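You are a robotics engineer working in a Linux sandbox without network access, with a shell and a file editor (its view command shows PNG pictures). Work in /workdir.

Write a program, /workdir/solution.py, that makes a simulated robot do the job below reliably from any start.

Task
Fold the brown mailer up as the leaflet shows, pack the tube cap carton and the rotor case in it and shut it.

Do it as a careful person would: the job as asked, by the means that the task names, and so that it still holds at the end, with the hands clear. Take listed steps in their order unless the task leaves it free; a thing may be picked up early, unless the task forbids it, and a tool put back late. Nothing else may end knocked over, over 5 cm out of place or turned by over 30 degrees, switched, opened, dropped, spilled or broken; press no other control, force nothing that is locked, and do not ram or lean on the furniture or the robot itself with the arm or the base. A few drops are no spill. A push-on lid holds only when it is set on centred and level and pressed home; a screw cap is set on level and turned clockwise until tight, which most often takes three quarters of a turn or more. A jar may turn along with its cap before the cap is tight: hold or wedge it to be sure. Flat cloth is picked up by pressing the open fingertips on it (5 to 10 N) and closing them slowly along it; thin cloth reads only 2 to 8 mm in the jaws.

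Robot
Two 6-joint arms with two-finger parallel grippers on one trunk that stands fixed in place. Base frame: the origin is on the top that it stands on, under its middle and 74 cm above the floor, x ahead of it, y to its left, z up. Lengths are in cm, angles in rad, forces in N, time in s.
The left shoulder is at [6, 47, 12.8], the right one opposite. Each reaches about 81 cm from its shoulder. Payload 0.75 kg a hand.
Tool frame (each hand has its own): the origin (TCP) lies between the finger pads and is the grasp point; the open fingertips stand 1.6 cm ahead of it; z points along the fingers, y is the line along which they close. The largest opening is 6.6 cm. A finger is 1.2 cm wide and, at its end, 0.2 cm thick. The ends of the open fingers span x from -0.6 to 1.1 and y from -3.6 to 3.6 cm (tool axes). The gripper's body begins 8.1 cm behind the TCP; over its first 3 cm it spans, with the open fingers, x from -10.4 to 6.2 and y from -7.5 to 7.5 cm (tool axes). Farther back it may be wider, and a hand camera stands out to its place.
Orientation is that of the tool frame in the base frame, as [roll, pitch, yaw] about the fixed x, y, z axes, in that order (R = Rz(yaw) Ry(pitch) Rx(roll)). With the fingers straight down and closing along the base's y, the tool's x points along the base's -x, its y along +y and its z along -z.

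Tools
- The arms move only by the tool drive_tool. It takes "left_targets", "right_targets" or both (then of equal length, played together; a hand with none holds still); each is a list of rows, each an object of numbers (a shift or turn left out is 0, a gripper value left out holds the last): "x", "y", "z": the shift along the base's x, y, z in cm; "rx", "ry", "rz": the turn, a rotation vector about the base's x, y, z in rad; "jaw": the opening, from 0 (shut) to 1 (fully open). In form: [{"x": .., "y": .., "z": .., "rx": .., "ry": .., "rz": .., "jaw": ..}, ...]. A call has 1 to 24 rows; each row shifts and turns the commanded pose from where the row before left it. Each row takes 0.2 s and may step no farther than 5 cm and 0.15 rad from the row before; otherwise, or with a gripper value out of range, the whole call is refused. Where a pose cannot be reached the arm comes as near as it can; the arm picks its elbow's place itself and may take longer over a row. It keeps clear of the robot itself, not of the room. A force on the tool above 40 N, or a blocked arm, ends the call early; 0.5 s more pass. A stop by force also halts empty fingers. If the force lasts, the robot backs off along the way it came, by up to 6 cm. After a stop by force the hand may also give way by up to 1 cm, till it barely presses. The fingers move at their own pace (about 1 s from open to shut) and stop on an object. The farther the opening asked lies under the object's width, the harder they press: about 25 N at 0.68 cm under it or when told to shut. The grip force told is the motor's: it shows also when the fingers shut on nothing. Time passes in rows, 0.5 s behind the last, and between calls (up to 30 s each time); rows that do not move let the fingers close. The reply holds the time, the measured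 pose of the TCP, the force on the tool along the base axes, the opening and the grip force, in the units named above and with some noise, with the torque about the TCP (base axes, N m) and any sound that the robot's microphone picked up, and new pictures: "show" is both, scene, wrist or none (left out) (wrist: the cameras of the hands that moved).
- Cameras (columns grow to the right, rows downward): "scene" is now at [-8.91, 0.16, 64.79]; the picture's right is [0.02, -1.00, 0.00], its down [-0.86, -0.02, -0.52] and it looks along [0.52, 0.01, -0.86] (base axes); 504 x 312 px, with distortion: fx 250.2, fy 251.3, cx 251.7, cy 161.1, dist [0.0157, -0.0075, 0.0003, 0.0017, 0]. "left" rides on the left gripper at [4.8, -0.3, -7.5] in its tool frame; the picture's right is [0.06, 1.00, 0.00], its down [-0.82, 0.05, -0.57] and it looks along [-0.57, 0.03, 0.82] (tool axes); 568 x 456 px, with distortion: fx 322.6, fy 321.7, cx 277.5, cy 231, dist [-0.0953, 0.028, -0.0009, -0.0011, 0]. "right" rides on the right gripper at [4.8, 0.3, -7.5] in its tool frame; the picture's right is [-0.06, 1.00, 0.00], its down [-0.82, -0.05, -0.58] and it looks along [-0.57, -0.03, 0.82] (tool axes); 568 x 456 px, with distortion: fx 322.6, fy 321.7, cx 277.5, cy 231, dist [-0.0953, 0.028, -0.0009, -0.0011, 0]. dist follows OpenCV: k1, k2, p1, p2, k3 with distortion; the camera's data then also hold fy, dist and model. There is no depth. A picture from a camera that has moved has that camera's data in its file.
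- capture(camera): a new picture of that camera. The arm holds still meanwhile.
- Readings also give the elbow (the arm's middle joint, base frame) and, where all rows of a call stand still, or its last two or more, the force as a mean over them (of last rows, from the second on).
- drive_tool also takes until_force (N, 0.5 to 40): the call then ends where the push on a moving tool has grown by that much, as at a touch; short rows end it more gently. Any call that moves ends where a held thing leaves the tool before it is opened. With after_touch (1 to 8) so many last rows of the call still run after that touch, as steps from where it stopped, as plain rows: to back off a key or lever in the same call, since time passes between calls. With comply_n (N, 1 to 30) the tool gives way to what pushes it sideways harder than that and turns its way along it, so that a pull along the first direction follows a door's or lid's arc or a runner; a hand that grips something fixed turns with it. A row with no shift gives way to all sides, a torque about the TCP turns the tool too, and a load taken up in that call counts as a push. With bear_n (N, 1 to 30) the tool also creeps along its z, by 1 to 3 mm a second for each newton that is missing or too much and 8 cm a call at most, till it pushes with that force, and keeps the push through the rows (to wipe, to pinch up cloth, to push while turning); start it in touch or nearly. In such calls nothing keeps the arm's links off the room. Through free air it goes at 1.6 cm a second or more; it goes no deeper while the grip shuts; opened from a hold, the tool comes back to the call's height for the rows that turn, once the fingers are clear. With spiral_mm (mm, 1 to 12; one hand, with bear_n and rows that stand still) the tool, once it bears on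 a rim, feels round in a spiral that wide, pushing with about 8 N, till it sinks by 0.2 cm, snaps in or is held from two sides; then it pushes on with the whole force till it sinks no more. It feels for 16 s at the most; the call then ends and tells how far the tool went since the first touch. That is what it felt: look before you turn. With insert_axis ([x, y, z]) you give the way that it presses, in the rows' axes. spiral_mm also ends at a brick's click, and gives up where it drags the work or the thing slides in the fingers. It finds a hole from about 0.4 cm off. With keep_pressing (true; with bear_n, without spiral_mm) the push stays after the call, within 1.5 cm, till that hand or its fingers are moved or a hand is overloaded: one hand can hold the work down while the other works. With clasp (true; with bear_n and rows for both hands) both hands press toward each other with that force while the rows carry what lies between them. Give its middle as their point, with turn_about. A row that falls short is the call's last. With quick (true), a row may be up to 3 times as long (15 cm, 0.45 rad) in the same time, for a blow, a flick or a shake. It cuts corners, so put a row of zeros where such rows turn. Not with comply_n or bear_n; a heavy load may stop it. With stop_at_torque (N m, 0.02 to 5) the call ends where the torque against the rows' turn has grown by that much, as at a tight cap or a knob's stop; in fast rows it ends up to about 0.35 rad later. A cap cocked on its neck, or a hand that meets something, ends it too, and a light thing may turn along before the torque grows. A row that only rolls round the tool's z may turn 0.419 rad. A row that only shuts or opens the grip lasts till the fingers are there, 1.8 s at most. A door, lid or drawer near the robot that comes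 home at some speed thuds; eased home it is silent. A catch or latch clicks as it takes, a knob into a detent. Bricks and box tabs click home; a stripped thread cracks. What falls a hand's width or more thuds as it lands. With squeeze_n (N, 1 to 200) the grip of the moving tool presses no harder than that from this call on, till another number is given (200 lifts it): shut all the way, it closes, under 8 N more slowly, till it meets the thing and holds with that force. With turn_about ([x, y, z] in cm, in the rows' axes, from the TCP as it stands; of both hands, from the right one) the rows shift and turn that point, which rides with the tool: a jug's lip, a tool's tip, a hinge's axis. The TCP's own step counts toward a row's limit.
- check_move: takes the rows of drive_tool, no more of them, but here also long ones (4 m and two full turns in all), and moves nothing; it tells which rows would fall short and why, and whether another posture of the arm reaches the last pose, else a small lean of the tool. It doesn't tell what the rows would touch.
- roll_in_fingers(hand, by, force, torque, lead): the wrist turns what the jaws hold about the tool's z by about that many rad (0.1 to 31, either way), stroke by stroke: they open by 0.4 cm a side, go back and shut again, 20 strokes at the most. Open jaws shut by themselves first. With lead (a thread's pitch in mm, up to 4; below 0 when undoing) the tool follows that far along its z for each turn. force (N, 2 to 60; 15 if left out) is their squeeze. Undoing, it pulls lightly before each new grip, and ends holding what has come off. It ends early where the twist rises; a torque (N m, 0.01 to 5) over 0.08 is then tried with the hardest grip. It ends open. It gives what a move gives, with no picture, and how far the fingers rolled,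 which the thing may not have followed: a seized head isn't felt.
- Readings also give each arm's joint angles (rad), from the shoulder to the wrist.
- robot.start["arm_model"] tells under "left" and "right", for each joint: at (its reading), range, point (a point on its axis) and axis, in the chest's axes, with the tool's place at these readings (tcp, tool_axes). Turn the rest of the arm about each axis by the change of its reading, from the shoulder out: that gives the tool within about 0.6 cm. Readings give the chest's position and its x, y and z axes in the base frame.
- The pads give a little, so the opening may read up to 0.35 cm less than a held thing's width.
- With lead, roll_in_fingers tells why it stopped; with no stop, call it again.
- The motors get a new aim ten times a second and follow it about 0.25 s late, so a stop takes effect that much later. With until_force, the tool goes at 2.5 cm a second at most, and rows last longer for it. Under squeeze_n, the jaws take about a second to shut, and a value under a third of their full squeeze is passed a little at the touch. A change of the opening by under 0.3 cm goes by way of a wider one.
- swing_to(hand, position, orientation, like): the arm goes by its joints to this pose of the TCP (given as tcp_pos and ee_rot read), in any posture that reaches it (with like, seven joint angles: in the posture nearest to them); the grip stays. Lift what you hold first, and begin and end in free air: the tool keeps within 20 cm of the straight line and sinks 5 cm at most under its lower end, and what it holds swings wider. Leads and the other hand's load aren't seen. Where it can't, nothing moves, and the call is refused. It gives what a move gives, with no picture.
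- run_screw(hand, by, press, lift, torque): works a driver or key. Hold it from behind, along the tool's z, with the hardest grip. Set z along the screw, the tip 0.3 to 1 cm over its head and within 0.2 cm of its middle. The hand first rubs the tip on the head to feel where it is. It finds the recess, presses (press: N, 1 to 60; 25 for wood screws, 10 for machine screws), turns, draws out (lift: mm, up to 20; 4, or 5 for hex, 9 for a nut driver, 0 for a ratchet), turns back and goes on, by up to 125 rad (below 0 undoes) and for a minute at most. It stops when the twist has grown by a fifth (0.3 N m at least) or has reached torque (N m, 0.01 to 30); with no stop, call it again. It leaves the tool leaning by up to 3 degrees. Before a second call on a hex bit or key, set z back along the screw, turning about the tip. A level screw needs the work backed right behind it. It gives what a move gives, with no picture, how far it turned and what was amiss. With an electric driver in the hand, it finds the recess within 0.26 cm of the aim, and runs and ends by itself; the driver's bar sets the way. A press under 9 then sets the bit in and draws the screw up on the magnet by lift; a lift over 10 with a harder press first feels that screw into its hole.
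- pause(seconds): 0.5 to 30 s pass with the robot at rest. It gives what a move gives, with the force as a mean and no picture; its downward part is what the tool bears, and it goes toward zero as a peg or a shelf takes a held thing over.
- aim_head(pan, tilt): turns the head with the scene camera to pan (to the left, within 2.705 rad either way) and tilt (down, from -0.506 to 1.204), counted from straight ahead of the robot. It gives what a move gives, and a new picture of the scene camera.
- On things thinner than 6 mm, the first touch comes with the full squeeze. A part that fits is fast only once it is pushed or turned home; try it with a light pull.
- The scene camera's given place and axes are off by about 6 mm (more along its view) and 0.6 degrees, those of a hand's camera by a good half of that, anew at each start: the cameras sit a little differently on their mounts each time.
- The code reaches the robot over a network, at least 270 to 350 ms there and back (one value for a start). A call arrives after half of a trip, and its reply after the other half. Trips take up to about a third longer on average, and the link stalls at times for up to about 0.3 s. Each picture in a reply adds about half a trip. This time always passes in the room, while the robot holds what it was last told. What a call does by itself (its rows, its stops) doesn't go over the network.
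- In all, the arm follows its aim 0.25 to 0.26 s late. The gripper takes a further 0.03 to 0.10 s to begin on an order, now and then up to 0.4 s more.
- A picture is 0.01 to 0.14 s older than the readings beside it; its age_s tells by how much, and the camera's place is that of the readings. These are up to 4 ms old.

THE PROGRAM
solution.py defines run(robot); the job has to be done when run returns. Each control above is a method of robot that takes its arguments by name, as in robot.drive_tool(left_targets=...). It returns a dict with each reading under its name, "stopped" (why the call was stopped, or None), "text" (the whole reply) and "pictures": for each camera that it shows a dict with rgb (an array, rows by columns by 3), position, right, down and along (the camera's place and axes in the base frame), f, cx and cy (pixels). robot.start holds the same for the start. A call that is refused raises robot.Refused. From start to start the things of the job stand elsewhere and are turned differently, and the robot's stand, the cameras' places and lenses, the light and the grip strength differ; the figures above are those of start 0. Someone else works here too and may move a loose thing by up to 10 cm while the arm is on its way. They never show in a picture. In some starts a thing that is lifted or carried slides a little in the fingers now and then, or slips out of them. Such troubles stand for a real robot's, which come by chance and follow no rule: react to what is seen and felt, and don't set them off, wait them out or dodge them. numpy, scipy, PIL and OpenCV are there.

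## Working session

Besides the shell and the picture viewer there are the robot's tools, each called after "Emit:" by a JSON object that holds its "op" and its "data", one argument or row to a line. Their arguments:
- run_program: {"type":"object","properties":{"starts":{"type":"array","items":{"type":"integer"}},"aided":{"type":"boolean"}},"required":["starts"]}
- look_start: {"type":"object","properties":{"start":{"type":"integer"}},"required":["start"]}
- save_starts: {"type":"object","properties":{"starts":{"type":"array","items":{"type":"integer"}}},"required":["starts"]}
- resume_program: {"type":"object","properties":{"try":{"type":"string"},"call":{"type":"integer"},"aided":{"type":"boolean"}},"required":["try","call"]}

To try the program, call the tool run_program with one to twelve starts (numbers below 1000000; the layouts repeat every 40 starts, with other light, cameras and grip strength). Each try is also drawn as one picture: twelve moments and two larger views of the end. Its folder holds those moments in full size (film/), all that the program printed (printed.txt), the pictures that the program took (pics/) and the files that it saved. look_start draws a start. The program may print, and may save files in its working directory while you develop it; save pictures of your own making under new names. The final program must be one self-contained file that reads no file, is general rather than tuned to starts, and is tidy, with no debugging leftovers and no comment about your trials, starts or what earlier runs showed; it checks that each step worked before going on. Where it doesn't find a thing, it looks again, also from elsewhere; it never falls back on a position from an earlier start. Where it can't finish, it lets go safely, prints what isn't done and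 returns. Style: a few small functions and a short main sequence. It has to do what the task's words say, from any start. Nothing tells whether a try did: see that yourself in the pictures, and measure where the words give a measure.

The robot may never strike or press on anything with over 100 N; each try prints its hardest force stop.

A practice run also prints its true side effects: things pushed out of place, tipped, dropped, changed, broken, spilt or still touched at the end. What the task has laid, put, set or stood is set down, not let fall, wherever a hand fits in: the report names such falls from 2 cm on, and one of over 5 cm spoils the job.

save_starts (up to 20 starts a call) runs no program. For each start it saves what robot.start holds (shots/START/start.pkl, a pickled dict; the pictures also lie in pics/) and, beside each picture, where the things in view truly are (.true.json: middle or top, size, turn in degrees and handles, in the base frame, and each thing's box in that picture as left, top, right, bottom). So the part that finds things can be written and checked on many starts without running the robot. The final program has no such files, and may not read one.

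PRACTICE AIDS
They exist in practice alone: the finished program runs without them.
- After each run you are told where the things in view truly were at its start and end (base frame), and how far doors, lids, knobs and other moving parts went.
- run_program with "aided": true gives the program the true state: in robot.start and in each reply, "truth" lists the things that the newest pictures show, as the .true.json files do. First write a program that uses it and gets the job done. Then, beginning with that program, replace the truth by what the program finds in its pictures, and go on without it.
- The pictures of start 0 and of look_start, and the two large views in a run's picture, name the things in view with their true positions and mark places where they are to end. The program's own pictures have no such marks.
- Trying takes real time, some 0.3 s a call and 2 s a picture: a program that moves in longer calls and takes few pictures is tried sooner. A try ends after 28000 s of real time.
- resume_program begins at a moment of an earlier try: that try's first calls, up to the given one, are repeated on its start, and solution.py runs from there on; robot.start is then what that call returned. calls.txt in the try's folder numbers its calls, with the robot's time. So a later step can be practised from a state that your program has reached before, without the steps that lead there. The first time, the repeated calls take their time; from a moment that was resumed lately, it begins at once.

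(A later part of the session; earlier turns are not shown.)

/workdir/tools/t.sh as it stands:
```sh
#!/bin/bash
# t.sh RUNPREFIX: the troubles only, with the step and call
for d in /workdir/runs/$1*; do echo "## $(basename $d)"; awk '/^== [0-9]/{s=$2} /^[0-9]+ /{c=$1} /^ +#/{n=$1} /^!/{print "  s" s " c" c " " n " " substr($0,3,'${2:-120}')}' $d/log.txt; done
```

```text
truly, at the end (base frame, cm): brown mailer middle [23.9, 2.9, 0.2], turned 83.0 degrees; tube cap carton middle [24.3, 6.7, 1.2], turned -6.0 degrees; rotor case middle [23.8, -0.3, 1.2], turned -7.0 degrees; brown mailer right lid wing middle [25.0, 9.9, 7.1], turned to 91.6 degrees (shut 90.0, open 0.0); brown mailer right wall top middle [24.8, 10.8, 6.0], turned to 94.3 degrees (shut 90.0, open 0.0); brown mailer tuck flap middle [29.5, 2.2, 11.2], turned to 46.9 degrees (shut 90.0, open 0.0); brown mailer right outer wall middle [24.9, 11.2, 3.1], turned to 89.6 degrees (shut 90.0, open 0.0); brown mailer left lid wing middle [23.3, -4.3, 7.1], turned to 91.0 degrees (shut 90.0, open 0.0); brown mailer lid middle [22.9, 3.0, 8.9], turned to 54.7 degrees (shut 90.0, open 0.0); brown mailer left wall top middle [22.9, -5.1, 6.0], turned to 94.6 degrees (shut 90.0, open 0.0); brown mailer left front ear middle [25.7, -5.4, 2.9], turned to 89.5 degrees (shut 90.0, open 0.0); brown mailer left outer wall middle [22.9, -5.4, 3.1], turned to 89.6 degrees (shut 90.0, open 0.0); brown mailer left inner wall middle [23.0, -4.7, 3.1], turned to 84.7 degrees (shut 90.0, open 0.0); brown mailer front wall middle [28.9, 2.3, 3.1], turned to 91.3 degrees (shut 90.0, open 0.0); brown mailer back wall middle [18.8, 3.5, 3.1], turned to 90.6 degrees (shut 90.0, open 0.0)
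truly, parts that move: brown mailer left front ear turns from 90 (shut) to 0 (open) degrees: -0 at the start, -1.6 to 144.6 on the way, 89.5 at the end; brown mailer right front ear turns from 90 (shut) to 0 (open) degrees: -0 at the start, -1.3 to 147.6 on the way, 89.7 at the end; brown mailer front wall turns from 90 (shut) to 0 (open) degrees: 0 at the start, 0 to 125.3 on the way, 91.3 at the end; brown mailer right wall top turns from 90 (shut) to 0 (open) degrees: -0 at the start, -0.9 to 102.5 on the way, 94.3 at the end; brown mailer left outer wall turns from 90 (shut) to 0 (open) degrees: -0 at the start, -4.1 to 90.4 on the way, 89.6 at the end; brown mailer right inner wall turns from 90 (shut) to 0 (open) degrees: -0 at the start, -0 to 97.7 on the way, 85 at the end; brown mailer right outer wall turns from 90 (shut) to 0 (open) degrees: -0 at the start, -0.2 to 90.6 on the way, 89.6 at the end; brown mailer left wall top turns from 90 (shut) to 0 (open) degrees: -0 at the start, -3.6 to 95.2 on the way, 94.6 at the end

start 67: the program ran to its end; ended at 813 s after 272 calls; force stops 6, the hardest at 54 N; side effects: none; picture: runs/078_start67/film.png
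truly, at the start (base frame, cm): brown mailer middle [18.0, 4.6, 0.2], turned 65.0 degrees; tube cap carton middle [12.5, 31.4, 0.9], turned 130.0 degrees; brown mailer inside top [17.6, 4.8, 0.3], turned 65.0 degrees; rotor case middle [22.1, -26.9, 0.9], turned -161.0 degrees; brown mailer front wall middle [25.3, 1.2, 0.2], turned to 0.0 degrees (shut 90.0, open 0.0); brown mailer left front ear middle [20.9, -8.0, 0.2], turned to -0.0 degrees (shut 90.0, open 0.0); brown mailer right inner wall middle [25.5, 20.8, 0.2], turned to -0.0 degrees (shut 90.0, open 0.0); brown mailer right wall top middle [24.1, 17.9, 0.2], turned to -0.0 degrees (shut 90.0, open 0.0); brown mailer right front ear middle [29.5, 10.6, 0.2], turned to -0.0 degrees (shut 90.0, open 0.0); brown mailer right outer wall middle [22.7, 14.9, 0.2], turned to -0.0 degrees (shut 90.0, open 0.0); brown mailer right back ear middle [15.1, 17.3, 0.2], turned to 0.0 degrees (shut 90.0, open 0.0); brown mailer left outer wall middle [13.2, -5.6, 0.2], turned to -0.0 degrees (shut 90.0, open 0.0); brown mailer left wall top middle [11.8, -8.6, 0.2], turned to -0.0 degrees (shut 90.0, open 0.0); brown mailer left inner wall middle [10.5, -11.5, 0.2], turned to -0.0 degrees (shut 90.0, open 0.0); brown mailer back wall middle [10.6, 8.1, 0.2], turned to -0.0 degrees (shut 90.0, open 0.0); brown mailer right lid wing middle [7.4, 19.9, 0.2], turned to 0.0 degrees (shut 90.0, open 0.0)
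truly, at the end (base frame, cm): brown mailer middle [25.7, -1.1, 0.2], turned 89.0 degrees; tube cap carton middle [12.5, 31.4, 0.9], turned 130.0 degrees; brown mailer inside top [25.3, -1.1, 0.3], turned 89.0 degrees; rotor case middle [22.4, -30.5, 0.9], turned 179.0 degrees; brown mailer left lid wing middle [16.8, -10.3, 10.1], turned to 0.8 degrees (shut 90.0, open 0.0); brown mailer right lid wing middle [17.2, 8.3, 10.3], turned to 6.6 degrees (shut 90.0, open 0.0); brown mailer left inner wall middle [25.5, -18.7, 1.1], turned to 17.7 degrees (shut 90.0, open 0.0); brown mailer right wall top middle [25.8, 6.9, 6.1], turned to 82.2 degrees (shut 90.0, open 0.0); brown mailer left front ear middle [29.1, -10.2, 3.2], turned to 61.2 degrees (shut 90.0, open 0.0); brown mailer left back ear middle [22.0, -10.1, 3.2], turned to 62.0 degrees (shut 90.0, open 0.0); brown mailer left wall top middle [25.5, -15.7, 0.2], turned to 0.8 degrees (shut 90.0, open 0.0); brown mailer right front ear middle [29.1, 6.9, 3.2], turned to 89.4 degrees (shut 90.0, open 0.0); brown mailer right outer wall middle [25.8, 7.2, 3.1], turned to 89.5 degrees (shut 90.0, open 0.0); brown mailer left outer wall middle [25.6, -12.4, 0.2], turned to 0.1 degrees (shut 90.0, open 0.0); brown mailer right inner wall middle [25.8, 6.5, 3.3], turned to 97.0 degrees (shut 90.0, open 0.0); brown mailer tuck flap middle [12.6, -0.9, 16.3], turned to 0.3 degrees (shut 90.0, open 0.0)
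truly, parts that move: brown mailer front wall turns from 90 (shut) to 0 (open) degrees: 0 at the start, 0 to 123 on the way, 83.1 at the end; brown mailer left front ear turns from 90 (shut) to 0 (open) degrees: -0 at the start, -0.1 to 146 on the way, 61.2 at the end; brown mailer right inner wall turns from 90 (shut) to 0 (open) degrees: -0 at the start, -0 to 104.2 on the way, 97 at the end; brown mailer right wall top turns from 90 (shut) to 0 (open) degrees: -0 at the start, -1.3 to 98.4 on the way, 82.2 at the end; brown mailer right front ear turns from 90 (shut) to 0 (open) degrees: -0 at the start, -2.3 to 144.3 on the way, 89.4 at the end; brown mailer right outer wall turns from 90 (shut) to 0 (open) degrees: -0 at the start, -0.2 to 90.4 on the way, 89.5 at the end; brown mailer right back ear turns from 90 (shut) to 0 (open) degrees: 0 at the start, -4.3 to 139.7 on the way, 89.4 at the end; brown mailer left outer wall turns from 90 (shut) to 0 (open) degrees: -0 at the start, -1.2 to 1.5 on the way, 0.1 at the end

start 68: the program ran to its end; ended at 1344 s after 477 calls; force stops 0; side effects: none; picture: runs/078_start68/film.png
truly, at the start (base frame, cm): brown mailer middle [23.5, 3.9, 0.2], turned 88.0 degrees; tube cap carton middle [4.7, 26.7, 0.9], turned -76.0 degrees; brown mailer inside top [23.1, 3.9, 0.3], turned 88.0 degrees; rotor case middle [9.9, -25.0, 0.9], turned -32.0 degrees; brown mailer left front ear middle [31.1, -6.6, 0.2], turned to -0.0 degrees (shut 90.0, open 0.0); brown mailer left wall top middle [23.0, -10.7, 0.2], turned to -0.0 degrees (shut 90.0, open 0.0); brown mailer left outer wall middle [23.1, -7.4, 0.2], turned to -0.0 degrees (shut 90.0, open 0.0); brown mailer left inner wall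 middle [22.9, -13.9, 0.2], turned to -0.0 degrees (shut 90.0, open 0.0); brown mailer front wall middle [31.5, 3.6, 0.2], turned to 0.0 degrees (shut 90.0, open 0.0); brown mailer left back ear middle [15.2, -6.1, 0.2], turned to 0.0 degrees (shut 90.0, open 0.0); brown mailer right front ear middle [31.7, 13.9, 0.2], turned to -0.0 degrees (shut 90.0, open 0.0); brown mailer right wall top middle [23.9, 18.5, 0.2], turned to -0.0 degrees (shut 90.0, open 0.0); brown mailer right inner wall middle [24.0, 21.6, 0.2], turned to -0.0 degrees (shut 90.0, open 0.0); brown mailer right outer wall middle [23.8, 15.2, 0.2], turned to -0.0 degrees (shut 90.0, open 0.0); brown mailer back wall middle [15.3, 4.1, 0.2], turned to -0.0 degrees (shut 90.0, open 0.0); brown mailer right back ear middle [15.8, 14.4, 0.2], turned to 0.0 degrees (shut 90.0, open 0.0)
truly, at the end (base frame, cm): brown mailer middle [21.4, 1.8, 0.2], turned 84.0 degrees; tube cap carton middle [22.1, 5.6, 1.2], turned -5.0 degrees; rotor case middle [22.4, -1.6, 1.2], turned -6.0 degrees; brown mailer right lid wing middle [22.3, 9.0, 7.3], turned to 89.8 degrees (shut 90.0, open 0.0); brown mailer right wall top middle [22.2, 9.8, 6.1], turned to 83.5 degrees (shut 90.0, open 0.0); brown mailer tuck flap middle [26.8, 1.3, 11.5], turned to 47.1 degrees (shut 90.0, open 0.0); brown mailer left lid wing middle [20.8, -5.4, 7.3], turned to 88.9 degrees (shut 90.0, open 0.0); brown mailer right outer wall middle [22.3, 10.1, 3.1], turned to 89.6 degrees (shut 90.0, open 0.0); brown mailer right inner wall middle [22.2, 9.4, 3.3], turned to 95.8 degrees (shut 90.0, open 0.0); brown mailer left wall top middle [20.6, -6.2, 6.1], turned to 82.2 degrees (shut 90.0, open 0.0); brown mailer lid middle [20.3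, 1.9, 9.0], turned to 53.8 degrees (shut 90.0, open 0.0); brown mailer left outer wall middle [20.6, -6.5, 3.1], turned to 89.6 degrees (shut 90.0, open 0.0); brown mailer left inner wall middle [20.7, -5.8, 3.3], turned to 97.0 degrees (shut 90.0, open 0.0); brown mailer front wall middle [26.5, 1.3, 3.1], turned to 91.3 degrees (shut 90.0, open 0.0); brown mailer back wall middle [16.3, 2.3, 3.1], turned to 89.8 degrees (shut 90.0, open 0.0)
truly, parts that move: brown mailer left front ear turns from 90 (shut) to 0 (open) degrees: -0 at the start, -0 to 142.9 on the way, 89.5 at the end; brown mailer left wall top turns from 90 (shut) to 0 (open) degrees: -0 at the start, -3 to 98.2 on the way, 82.2 at the end; brown mailer left outer wall turns from 90 (shut) to 0 (open) degrees: -0 at the start, -1.8 to 90.4 on the way, 89.6 at the end; brown mailer left inner wall turns from 90 (shut) to 0 (open) degrees: -0 at the start, -0 to 110.3 on the way, 97 at the end; brown mailer front wall turns from 90 (shut) to 0 (open) degrees: 0 at the start, 0 to 123 on the way, 91.3 at the end; brown mailer left back ear turns from 90 (shut) to 0 (open) degrees: 0 at the start, -4.9 to 143.4 on the way, 89.4 at the end; brown mailer right front ear turns from 90 (shut) to 0 (open) degrees: -0 at the start, -0.6 to 144.7 on the way, 89.9 at the end; brown mailer right wall top turns from 90 (shut) to 0 (open) degrees: -0 at the start, -1.7 to 98 on the way, 83.5 at the end

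start 69: the program ran to its end; ended at 1007 s after 327 calls; force stops 0; side effects: none; picture: runs/078_start69/film.png
truly, at the start (base frame, cm): brown mailer middle [22.5, 2.6, 0.2], turned 73.0 degrees; tube cap carton middle [23.4, 34.4, 0.9], turned 103.0 degrees; brown mailer inside top [22.1, 2.7, 0.3], turned 73.0 degrees; rotor case middle [7.4, -25.8, 0.9], turned -158.0 degrees; brown mailer right inner wall middle [27.7, 19.6, 0.2], turned to -0.0 degrees (shut 90.0, open 0.0); brown mailer right front ear middle [33.1, 10.0, 0.2], turned to -0.0 degrees (shut 90.0, open 0.0); brown mailer right wall top middle [26.7, 16.5, 0.2], turned to -0.0 degrees (shut 90.0, open 0.0); brown mailer right outer wall middle [25.8, 13.4, 0.2], turned to -0.0 degrees (shut 90.0, open 0.0); brown mailer left front ear middle [27.1, -9.5, 0.2], turned to -0.0 degrees (shut 90.0, open 0.0); brown mailer front wall middle [30.2, 0.2, 0.2], turned to 0.0 degrees (shut 90.0, open 0.0); brown mailer left outer wall middle [19.2, -8.2, 0.2], turned to -0.0 degrees (shut 90.0, open 0.0); brown mailer right back ear middle [17.9, 14.7, 0.2], turned to 0.0 degrees (shut 90.0, open 0.0); brown mailer left wall top middle [18.2, -11.4, 0.2], turned to -0.0 degrees (shut 90.0, open 0.0); brown mailer left inner wall middle [17.3, -14.4, 0.2], turned to -0.0 degrees (shut 90.0, open 0.0); brown mailer left back ear middle [11.9, -4.9, 0.2], turned to 0.0 degrees (shut 90.0, open 0.0); brown mailer back wall middle [14.7, 5.0, 0.2], turned to -0.0 degrees (shut 90.0, open 0.0)
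truly, at the end (base frame, cm): brown mailer middle [25.6, 0.6, 0.2], turned 90.0 degrees; tube cap carton middle [23.4, 34.4, 0.9], turned 103.0 degrees; brown mailer inside top [25.2, 0.6, 0.3], turned 90.0 degrees; rotor case middle [7.4, -25.8, 0.9], turned -158.0 degrees; brown mailer right lid wing middle [19.8, 7.8, 11.5], turned to 91.6 degrees (shut 90.0, open 0.0); brown mailer left lid wing middle [19.7, -6.5, 11.5], turned to 91.8 degrees (shut 90.0, open 0.0); brown mailer right wall top middle [25.7, 8.6, 6.1], turned to 82.9 degrees (shut 90.0, open 0.0); brown mailer left wall top middle [25.5, -7.4, 6.0], turned to 92.5 degrees (shut 90.0, open 0.0); brown mailer tuck flap middle [16.9, 0.7, 17.0], turned to 61.1 degrees (shut 90.0, open 0.0); brown mailer right outer wall middle [25.7, 9.0, 3.1], turned to 89.6 degrees (shut 90.0, open 0.0); brown mailer left outer wall middle [25.5, -7.7, 3.1], turned to 89.5 degrees (shut 90.0, open 0.0); brown mailer left front ear middle [28.4, -7.4, 2.9], turned to 89.4 degrees (shut 90.0, open 0.0); brown mailer right front ear middle [28.5, 8.6, 2.9], turned to 89.4 degrees (shut 90.0, open 0.0); brown mailer right inner wall middle [25.7, 8.3, 3.3], turned to 96.4 degrees (shut 90.0, open 0.0); brown mailer left inner wall middle [25.5, -7.0, 3.2], turned to 86.8 degrees (shut 90.0, open 0.0); brown mailer right back ear middle [22.7, 8.7, 3.0], turned to 89.4 degrees (shut 90.0, open 0.0)
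truly, parts that move: brown mailer right inner wall turns from 90 (shut) to 0 (open) degrees: -0 at the start, -0 to 99.7 on the way, 96.4 at the end; brown mailer right front ear turns from 90 (shut) to 0 (open) degrees: -0 at the start, -1.2 to 145.4 on the way, 89.4 at the end; brown mailer right wall top turns from 90 (shut) to 0 (open) degrees: -0 at the start, -0.6 to 99.2 on the way, 82.9 at the end; brown mailer right outer wall turns from 90 (shut) to 0 (open) degrees: -0 at the start, -0.2 to 90.5 on the way, 89.6 at the end; brown mailer left front ear turns from 90 (shut) to 0 (open) degrees: -0 at the start, -1.6 to 145.1 on the way, 89.4 at the end; brown mailer front wall turns from 90 (shut) to 0 (open) degrees: 0 at the start, 0 to 124.7 on the way, 90.5 at the end; brown mailer left outer wall turns from 90 (shut) to 0 (open) degrees: -0 at the start, -0.8 to 90.4 on the way, 89.5 at the end; brown mailer right back ear turns from 90 (shut) to 0 (open) degrees: 0 at the start, -3.7 to 145.5 on the way, 89.4 at the end

start 70: the program ran to its end; ended at 935 s after 317 calls; force stops 6, the hardest at 52 N; side effects: none; picture: runs/078_start70/film.png
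truly, at the start (base frame, cm): brown mailer middle [14.4, 0.8, 0.2], turned -116.0 degrees; tube cap carton middle [19.4, -28.1, 0.9], turned 31.0 degrees; brown mailer inside top [14.8, 0.6, 0.3], turned -116.0 degrees; rotor case middle [14.6, 29.5, 0.9], turned 96.0 degrees; brown mailer tuck flap middle [35.6, -9.6, 0.2], turned to -0.0 degrees (shut 90.0, open 0.0); mailer leaflet middle [47.9, 9.6, 13.3], turned -80.0 degrees; brown mailer lid middle [28.8, -6.3, 0.2], turned to -0.0 degrees (shut 90.0, open 0.0); brown mailer right lid wing middle [24.7, -14.7, 0.2], turned to 0.0 degrees (shut 90.0, open 0.0); brown mailer left lid wing middle [32.9, 2.1, 0.2], turned to 0.0 degrees (shut 90.0, open 0.0); brown mailer back wall middle [21.7, -2.8, 0.2], turned to -0.0 degrees (shut 90.0, open 0.0); brown mailer left inner wall middle [22.2, 16.7, 0.2], turned to -0.0 degrees (shut 90.0, open 0.0); brown mailer right back ear middle [17.1, -11.9, 0.2], turned to 0.0 degrees (shut 90.0, open 0.0); brown mailer left back ear middle [26.0, 6.5, 0.2], turned to 0.0 degrees (shut 90.0, open 0.0); brown mailer left wall top middle [20.8, 13.9, 0.2], turned to -0.0 degrees (shut 90.0, open 0.0); brown mailer left outer wall middle [19.3, 10.9, 0.2], turned to -0.0 degrees (shut 90.0, open 0.0); brown mailer right outer wall middle [9.4, -9.4, 0.2], turned to -0.0 degrees (shut 90.0, open 0.0)
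truly, at the end (base frame, cm): brown mailer middle [25.6, -1.3, 0.2], turned 88.0 degrees; tube cap carton middle [23.9, -34.4, 0.9], turned -1.0 degrees; brown mailer inside top [25.2, -1.3, 0.3], turned 88.0 degrees; rotor case middle [14.6, 29.5, 0.9], turned 96.0 degrees; brown mailer left lid wing middle [16.6, -10.3, 10.2], turned to 0.9 degrees (shut 90.0, open 0.0); brown mailer right lid wing middle [17.6, 8.3, 10.3], turned to 8.4 degrees (shut 90.0, open 0.0); brown mailer right wall top middle [26.0, 6.7, 6.1], turned to 81.8 degrees (shut 90.0, open 0.0); brown mailer left inner wall middle [25.0, -18.9, 1.1], turned to 17.7 degrees (shut 90.0, open 0.0); brown mailer left front ear middle [28.9, -10.5, 3.2], turned to 60.9 degrees (shut 90.0, open 0.0); brown mailer left back ear middle [21.7, -10.3, 3.2], turned to 61.5 degrees (shut 90.0, open 0.0); brown mailer left wall top middle [25.1, -15.9, 0.2], turned to 0.9 degrees (shut 90.0, open 0.0); brown mailer right front ear middle [29.2, 6.6, 3.2], turned to 89.4 degrees (shut 90.0, open 0.0); brown mailer right outer wall middle [26.0, 7.0, 3.1], turned to 89.5 degrees (shut 90.0, open 0.0); brown mailer right inner wall middle [25.9, 6.3, 3.3], turned to 97.4 degrees (shut 90.0, open 0.0); brown mailer tuck flap middle [12.8, -0.8, 16.5], turned to 0.3 degrees (shut 90.0, open 0.0); brown mailer left outer wall middle [25.2, -12.6, 0.2], turned to 0.1 degrees (shut 90.0, open 0.0)
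truly, parts that move: brown mailer tuck flap turns from 90 (shut) to 0 (open) degrees: -0 at the start, -0 to 0.4 on the way, 0.3 at the end; brown mailer lid turns from 90 (shut) to 0 (open) degrees: -0 at the start, -28.7 to 5 on the way, -26.1 at the end; brown mailer right lid wing turns from 90 (shut) to 0 (open) degrees: 0 at the start, -0.6 to 43.6 on the way, 8.4 at the end; brown mailer left lid wing turns from 90 (shut) to 0 (open) degrees: 0 at the start, 0 to 6.6 on the way, 0.9 at the end; brown mailer back wall turns from 90 (shut) to 0 (open) degrees: -0 at the start, -0.1 to 91.3 on the way, 82.4 at the end; brown mailer left inner wall turns from 90 (shut) to 0 (open) degrees: -0 at the start, -0 to 45.1 on the way, 17.7 at the end; brown mailer right back ear turns from 90 (shut) to 0 (open) degrees: 0 at the start, -4.8 to 139.6 on the way, 89.4 at the end; brown mailer left back ear turns from 90 (shut) to 0 (open) degrees: 0 at the start, -4.9 to 139.7 on the way, 61.5 at the end

start 71: the program ran to its end; ended at 412 s after 138 calls; force stops 1, the hardest at 48 N; side effects: none; picture: runs/078_start71/film.png
truly, at the start (base frame, cm): brown mailer middle [18.3, -8.9, 0.2], turned 93.0 degrees; tube cap carton middle [22.1, 30.8, 0.9], turned -49.0 degrees; brown mailer inside top [17.9, -9.0, 0.3], turned 93.0 degrees; rotor case middle [6.7, -29.5, 0.9], turned 159.0 degrees; brown mailer right front ear middle [25.6, 1.8, 0.2], turned to -0.0 degrees (shut 90.0, open 0.0); brown mailer front wall middle [26.3, -8.4, 0.2], turned to 0.0 degrees (shut 90.0, open 0.0); brown mailer right outer wall middle [17.6, 2.4, 0.2], turned to -0.0 degrees (shut 90.0, open 0.0); brown mailer right wall top middle [17.4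, 5.6, 0.2], turned to -0.0 degrees (shut 90.0, open 0.0); brown mailer right inner wall middle [17.2, 8.8, 0.2], turned to -0.0 degrees (shut 90.0, open 0.0); brown mailer right back ear middle [9.7, 0.8, 0.2], turned to 0.0 degrees (shut 90.0, open 0.0); brown mailer left front ear middle [26.8, -18.7, 0.2], turned to -0.0 degrees (shut 90.0, open 0.0); brown mailer back wall middle [10.2, -9.4, 0.2], turned to -0.0 degrees (shut 90.0, open 0.0); brown mailer left outer wall middle [18.9, -20.2, 0.2], turned to -0.0 degrees (shut 90.0, open 0.0); brown mailer left wall top middle [19.1, -23.5, 0.2], turned to -0.0 degrees (shut 90.0, open 0.0); brown mailer left back ear middle [10.9, -19.6, 0.2], turned to 0.0 degrees (shut 90.0, open 0.0); brown mailer left inner wall middle [19.3, -26.7, 0.2], turned to -0.0 degrees (shut 90.0, open 0.0)
truly, at the end (base frame, cm): brown mailer middle [21.5, 1.3, 0.2], turned 92.0 degrees; tube cap carton middle [22.1, 30.8, 0.9], turned -49.0 degrees; brown mailer inside top [21.1, 1.3, 0.3], turned 92.0 degrees; rotor case middle [6.7, -29.5, 0.9], turned 159.0 degrees; brown mailer left inner wall middle [22.3, -16.3, 1.1], turned to 19.2 degrees (shut 90.0, open 0.0); brown mailer right front ear middle [28.4, 11.8, 2.0], turned to 0.0 degrees (shut 90.0, open 0.0); brown mailer right inner wall middle [20.8, 18.9, 1.0], turned to 17.3 degrees (shut 90.0, open 0.0); brown mailer left front ear middle [29.2, -8.6, 2.0], turned to 0.2 degrees (shut 90.0, open 0.0); brown mailer right wall top middle [21.0, 15.9, 0.2], turned to 0.0 degrees (shut 90.0, open 0.0); brown mailer left wall top middle [22.1, -13.3, 0.2], turned to 0.2 degrees (shut 90.0, open 0.0); brown mailer right outer wall middle [21.1, 12.6, 0.2], turned to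 0.0 degrees (shut 90.0, open 0.0); brown mailer left outer wall middle [22.0, -10.0, 0.2], turned to 0.0 degrees (shut 90.0, open 0.0); brown mailer front wall middle [28.9, 1.6, 2.1], turned to 41.3 degrees (shut 90.0, open 0.0); brown mailer right back ear middle [13.2, 11.2, 0.2], turned to 0.2 degrees (shut 90.0, open 0.0); brown mailer left back ear middle [14.0, -9.3, 0.2], turned to 0.3 degrees (shut 90.0, open 0.0); brown mailer left lid wing middle [5.9, -8.7, 0.2], turned to 0.2 degrees (shut 90.0, open 0.0)
truly, parts that move: brown mailer right front ear turns from 90 (shut) to 0 (open) degrees: -0 at the start, -0 to 0.1 on the way, 0 at the end; brown mailer front wall turns from 90 (shut) to 0 (open) degrees: 0 at the start, 0 to 68.4 on the way, 41.3 at the end; brown mailer right outer wall turns from 90 (shut) to 0 (open) degrees: -0 at the start, -0.2 to 0.6 on the way, 0 at the end; brown mailer right wall top turns from 90 (shut) to 0 (open) degrees: -0 at the start, -0.6 to 0.6 on the way, 0 at the end; brown mailer right inner wall turns from 90 (shut) to 0 (open) degrees: -0 at the start, -0 to 44.9 on the way, 17.3 at the end; brown mailer right back ear turns from 90 (shut) to 0 (open) degrees: 0 at the start, 0 to 0.2 on the way, 0.2 at the end; brown mailer left front ear turns from 90 (shut) to 0 (open) degrees: -0 at the start, -0 to 0.2 on the way, 0.2 at the end; brown mailer back wall turns from 90 (shut) to 0 (open) degrees: -0 at the start, -0.2 to 0.2 on the way, 0.2 at the end

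start 73: the program ran to its end; ended at 1472 s after 500 calls; force stops 0; side effects: none; picture: runs/078_start73/film.png
truly, at the start (base frame, cm): brown mailer middle [17.8, 8.0, 0.2], turned 74.0 degrees; tube cap carton middle [8.4, 31.9, 0.9], turned 166.0 degrees; brown mailer inside top [17.4, 8.2, 0.3], turned 74.0 degrees; rotor case middle [18.4, -26.0, 0.9], turned 176.0 degrees; brown mailer front wall middle [25.5, 5.8, 0.2], turned to 0.0 degrees (shut 90.0, open 0.0); brown mailer left front ear middle [22.6, -4.0, 0.2], turned to -0.0 degrees (shut 90.0, open 0.0); brown mailer left outer wall middle [14.7, -2.8, 0.2], turned to -0.0 degrees (shut 90.0, open 0.0); brown mailer right front ear middle [28.2, 15.7, 0.2], turned to -0.0 degrees (shut 90.0, open 0.0); brown mailer left wall top middle [13.8, -6.0, 0.2], turned to -0.0 degrees (shut 90.0, open 0.0); brown mailer left inner wall middle [12.9, -9.1, 0.2], turned to -0.0 degrees (shut 90.0, open 0.0); brown mailer right outer wall middle [20.9, 18.9, 0.2], turned to -0.0 degrees (shut 90.0, open 0.0); brown mailer back wall middle [10.0, 10.3, 0.2], turned to -0.0 degrees (shut 90.0, open 0.0); brown mailer left back ear middle [7.3, 0.4, 0.2], turned to 0.0 degrees (shut 90.0, open 0.0); brown mailer right wall top middle [21.8, 22.1, 0.2], turned to -0.0 degrees (shut 90.0, open 0.0); brown mailer right inner wall middle [22.6, 25.1, 0.2], turned to -0.0 degrees (shut 90.0, open 0.0); brown mailer right back ear middle [12.9, 20.1, 0.2], turned to 0.0 degrees (shut 90.0, open 0.0)
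truly, at the end (base frame, cm): brown mailer middle [23.5, 4.9, 0.2], turned 90.0 degrees; tube cap carton middle [23.3, 9.6, 1.2], turned -179.0 degrees; rotor case middle [24.5, 1.3, 1.2], turned -179.0 degrees; brown mailer right lid wing middle [23.8, 12.1, 7.2], turned to 88.8 degrees (shut 90.0, open 0.0); brown mailer tuck flap middle [29.2, 4.9, 11.3], turned to 46.2 degrees (shut 90.0, open 0.0); brown mailer right wall top middle [23.5, 12.9, 6.1], turned to 89.4 degrees (shut 90.0, open 0.0); brown mailer right front ear middle [26.6, 12.9, 3.1], turned to 89.4 degrees (shut 90.0, open 0.0); brown mailer lid middle [22.6, 4.9, 8.9], turned to 53.6 degrees (shut 90.0, open 0.0); brown mailer right outer wall middle [23.5, 13.3, 3.1], turned to 89.5 degrees (shut 90.0, open 0.0); brown mailer left lid wing middle [23.8, -2.3, 7.2], turned to 90.5 degrees (shut 90.0, open 0.0); brown mailer left wall top middle [23.4, -3.1, 6.0], turned to 93.8 degrees (shut 90.0, open 0.0); brown mailer front wall middle [28.8, 4.9, 3.1], turned to 87.3 degrees (shut 90.0, open 0.0); brown mailer left outer wall middle [23.4, -3.4, 3.1], turned to 89.5 degrees (shut 90.0, open 0.0); brown mailer left inner wall middle [23.4, -2.7, 3.1], turned to 85.5 degrees (shut 90.0, open 0.0); brown mailer back wall middle [18.4, 4.9, 3.1], turned to 91.3 degrees (shut 90.0, open 0.0)
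truly, parts that move: brown mailer front wall turns from 90 (shut) to 0 (open) degrees: 0 at the start, 0 to 124.6 on the way, 87.3 at the end; brown mailer left front ear turns from 90 (shut) to 0 (open) degrees: -0 at the start, -0.4 to 146.6 on the way, 89.4 at the end; brown mailer left outer wall turns from 90 (shut) to 0 (open) degrees: -0 at the start, -0.3 to 90.4 on the way, 89.5 at the end; brown mailer right front ear turns from 90 (shut) to 0 (open) degrees: -0 at the start, -1.8 to 143.9 on the way, 89.4 at the end; brown mailer left wall top turns from 90 (shut) to 0 (open) degrees: -0 at the start, -2.1 to 95 on the way, 93.8 at the end; brown mailer left inner wall turns from 90 (shut) to 0 (open) degrees: -0 at the start, -0 to 106 on the way, 85.5 at the end; brown mailer right outer wall turns from 90 (shut) to 0 (open) degrees: -0 at the start, -0.2 to 90.5 on the way, 89.5 at the end; brown mailer back wall turns from 90 (shut) to 0 (open) degrees: -0 at the start, -0.1 to 91.3 on the way, 91.3 at the end
```

```bash
cd /workdir
tools/t.sh 078 130 2>&1 | head -110
```

```text
## 078_start60
  s2 c60 #23 crease_front_wall (right) did not take.
  s9 c207 #56 roll_side (left): stopped in row 2 (right hand): the force on the tool passed its limit at 41 N (the readings are from after the s
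  s9 c208 #56 The left hand could not draw back: stopped in row 3 (left hand): the arm was blocked (arm near the other arm); the commanded pose 
  s9 c216 #59 roll_side (left): stopped in row 5 (left hand): the force on the tool passed its limit at 75 N (the readings are from after the st
  s9 c232 #64 roll_side (left): stopped in row 5 (left hand): the force on the tool passed its limit at 52 N (the readings are from after the st
  s9 c248 #69 roll_side (left): stopped in row 5 (left hand): the force on the tool passed its limit at 40 N (the readings are from after the st
  s9 c257 #72 roll_side (left): stopped in row 5 (left hand): the force on the tool passed its limit at 40 N (the readings are from after the st
  s9 c273 #77 roll_side (left): stopped in row 5 (left hand): the force on the tool passed its limit at 40 N (the readings are from after the st
  s9 c280 #78 Stopped: roll_side (left) keeps failing. Not done: roll_side (left), raise_side (right), roll_side (right), fold_flap (left), fold
## 078_start61
  s9 c191 #48 roll_side (left): stopped in row 2 (right hand): the force on the tool passed its limit at 47 N (the readings are from after the s
  s9 c202 #51 roll_side (left): stopped in row 5 (left hand): the force on the tool passed its limit at 50 N (the readings are from after the st
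  s9 c211 #54 roll_side (left): stopped in row 5 (left hand): the force on the tool passed its limit at 50 N (the readings are from after the st
  s9 c227 #59 roll_side (left): stopped in row 5 (left hand): the force on the tool passed its limit at 40 N (the readings are from after the st
  s9 c236 #62 roll_side (left): stopped in row 5 (left hand): the force on the tool passed its limit at 53 N (the readings are from after the st
  s9 c245 #65 roll_side (left): stopped in row 5 (left hand): the force on the tool passed its limit at 48 N (the readings are from after the st
  s9 c252 #66 Stopped: roll_side (left) keeps failing. Not done: roll_side (left), raise_side (right), roll_side (right), fold_flap (left), fold
## 078_start62
  s17 c335 #89 shut_lid (right) did not take.
  s17 c359 #100 shut_lid (right) did not take.
  s17 c392 #116 shut_lid (right) did not take.
  s17 c416 #127 shut_lid (right) did not take.
  s17 c440 #138 shut_lid (right) did not take.
  s17 c464 #149 shut_lid (right) did not take.
  s17 c466 #149 Stopped: shut_lid (right) keeps failing. Not done: shut_lid (right)
## 078_start64
  s2 c74 #27 crease_front_wall (right): the carton is not where it was.
  s2 c81 #33 crease_front_wall (right): the carton is not where it was.
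  s2 c90 #37 crease_front_wall (right): the carton is not where it was.
  s2 c100 #43 crease_front_wall (right): the carton is not where it was.
  s2 c110 #49 crease_front_wall (right): the carton is not where it was.
  s2 c120 #55 crease_front_wall (right): the carton is not where it was.
  s2 c126 #61 Stopped: crease_front_wall (right) keeps failing. Not done: crease_front_wall (right), fold_front_wall (right), crease_wing (left)
## 078_start65
  s4 c85 #30 crease_wing (left): stopped in row 3 (right hand): the force on the tool passed its limit at 40 N (the readings are from after the
  s15 c294 #73 pack (carton): row 1 (row 1: the arm would meet the robot's body; short by 0.6 cm and 0.017 rad).
  s17 c360 #99 The mailer is folded, packed and shut.
## 078_start66
  s0 c27 #15 crease_inner_wall (left): stopped in row 3 (right hand): the force on the tool passed its limit at 40 N (the readings are from aft
  s17 c353 #94 shut_lid (right) did not take.
  s17 c377 #105 shut_lid (right) did not take.
  s17 c401 #116 shut_lid (right) did not take.
  s17 c434 #133 shut_lid (right) did not take.
  s17 c458 #144 shut_lid (right) did not take.
  s17 c482 #155 shut_lid (right) did not take.
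  s17 c484 #155 Stopped: shut_lid (right) keeps failing. Not done: shut_lid (right)
## 078_start67
  s9 c203 #54 roll_side (left): stopped in row 2 (right hand): the force on the tool passed its limit at 45 N (the readings are from after the s
  s9 c207 #54 The left hand could not draw back: row 1 (row 1: the arm would meet the other arm; short by 2.5 cm and 0.017 rad).
  s9 c215 #57 roll_side (left): stopped in row 5 (left hand): the force on the tool passed its limit at 54 N (the readings are from after the st
  s9 c224 #60 roll_side (left): stopped in row 5 (left hand): the force on the tool passed its limit at 40 N (the readings are from after the st
  s9 c240 #65 roll_side (left): stopped in row 5 (left hand): the force on the tool passed its limit at 40 N (the readings are from after the st
  s9 c249 #68 roll_side (left): stopped in row 5 (left hand): the force on the tool passed its limit at 45 N (the readings are from after the st
  s9 c265 #73 roll_side (left): stopped in row 5 (left hand): the force on the tool passed its limit at 40 N (the readings are from after the st
  s9 c272 #74 Stopped: roll_side (left) keeps failing. Not done: roll_side (left), raise_side (right), roll_side (right), fold_flap (left), fold
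## 078_start68
  s2 c52 #21 crease_front_wall (right) did not take.
  s17 c346 #94 shut_lid (right) did not take.
  s17 c370 #105 shut_lid (right) did not take.
  s17 c403 #121 shut_lid (right) did not take.
  s17 c427 #132 shut_lid (right) did not take.
  s17 c451 #143 shut_lid (right) did not take.
  s17 c475 #154 shut_lid (right) did not take.
  s17 c477 #154 Stopped: shut_lid (right) keeps failing. Not done: shut_lid (right)
## 078_start69
  s15 c297 #71 pack (carton): the carton is not where it was.
  s15 c302 #74 pack (carton): the carton is not where it was.
  s15 c307 #77 pack (carton): the carton is not where it was.
  s15 c312 #80 pack (carton): the carton is not where it was.
  s15 c317 #83 pack (carton): the carton is not where it was.
  s15 c322 #86 pack (carton): the carton is not where it was.
  s15 c327 #89 Stopped: pack (carton) keeps failing. Not done: pack (carton), pack (case), shut_lid (right)
## 078_start70
  s0 c67 #23 crease_inner_wall (left): stopped in row 1 (left hand): the force on the tool passed its limit at 41 N (the readings are from afte
  s9 c254 #66 roll_side (left): stopped in row 1 (left hand): the arm was blocked (arm near the other arm); the commanded pose is now the measur
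  s9 c258 #66 The left hand could not draw back: row 1 (row 1: the arm would meet the other arm; short by 1.5 cm and 0.017 rad).
  s9 c266 #69 roll_side (left): stopped in row 5 (left hand): the force on the tool passed its limit at 52 N (the readings are from after the st
  s9 c275 #72 roll_side (left): stopped in row 5 (left hand): the force on the tool passed its limit at 41 N (the readings are from after the st
  s9 c284 #75 roll_side (left): stopped in row 5 (left hand): the force on the tool passed its limit at 45 N (the readings are from after the st
  s9 c293 #78 roll_side (left): stopped in row 5 (left hand): the force on the tool passed its limit at 40 N (the readings are from after the st
  s9 c309 #83 roll_side (left): stopped in row 5 (left hand): the force on the tool passed its limit at 49 N (the readings are from after the st
  s9 c316 #84 Stopped: roll_side (left) keeps failing. Not done: roll_side (left), raise_side (right), roll_side (right), fold_flap (left), fold
## 078_start71
  s2 c67 #21 crease_front_wall (right) did not take.
  s2 c83 #23 crease_front_wall (right): stopped in row 3 (right hand): the force on the tool passed its limit at 48 N (the readings are from af
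  s2 c97 #26 crease_front_wall (right): the right hand missed its grip.
  s2 c115 #32 crease_front_wall (right): the right hand missed its grip.
  s2 c124 #35 crease_front_wall (right): the right hand missed its grip.
  s2 c133 #38 crease_front_wall (right): the right hand missed its grip.
  s2 c138 #39 Stopped: crease_front_wall (right) keeps failing. Not done: crease_front_wall (right), fold_front_wall (right), crease_wing (left)
## 078_start73
  s4 c108 #33 crease_wing (left) did not take.
  s17 c359 #95 shut_lid (right) did not take.
  s17 c383 #106 shut_lid (right) did not take.
  s17 c416 #122 shut_lid (right) did not take.
  s17 c440 #133 shut_lid (right) did not take.
  s17 c464 #144 shut_lid (right) did not take.
  s17 c498 #161 shut_lid (right) did not take.
  s17 c500 #161 Stopped: shut_lid (right) keeps failing. Not done: shut_lid (right)
```

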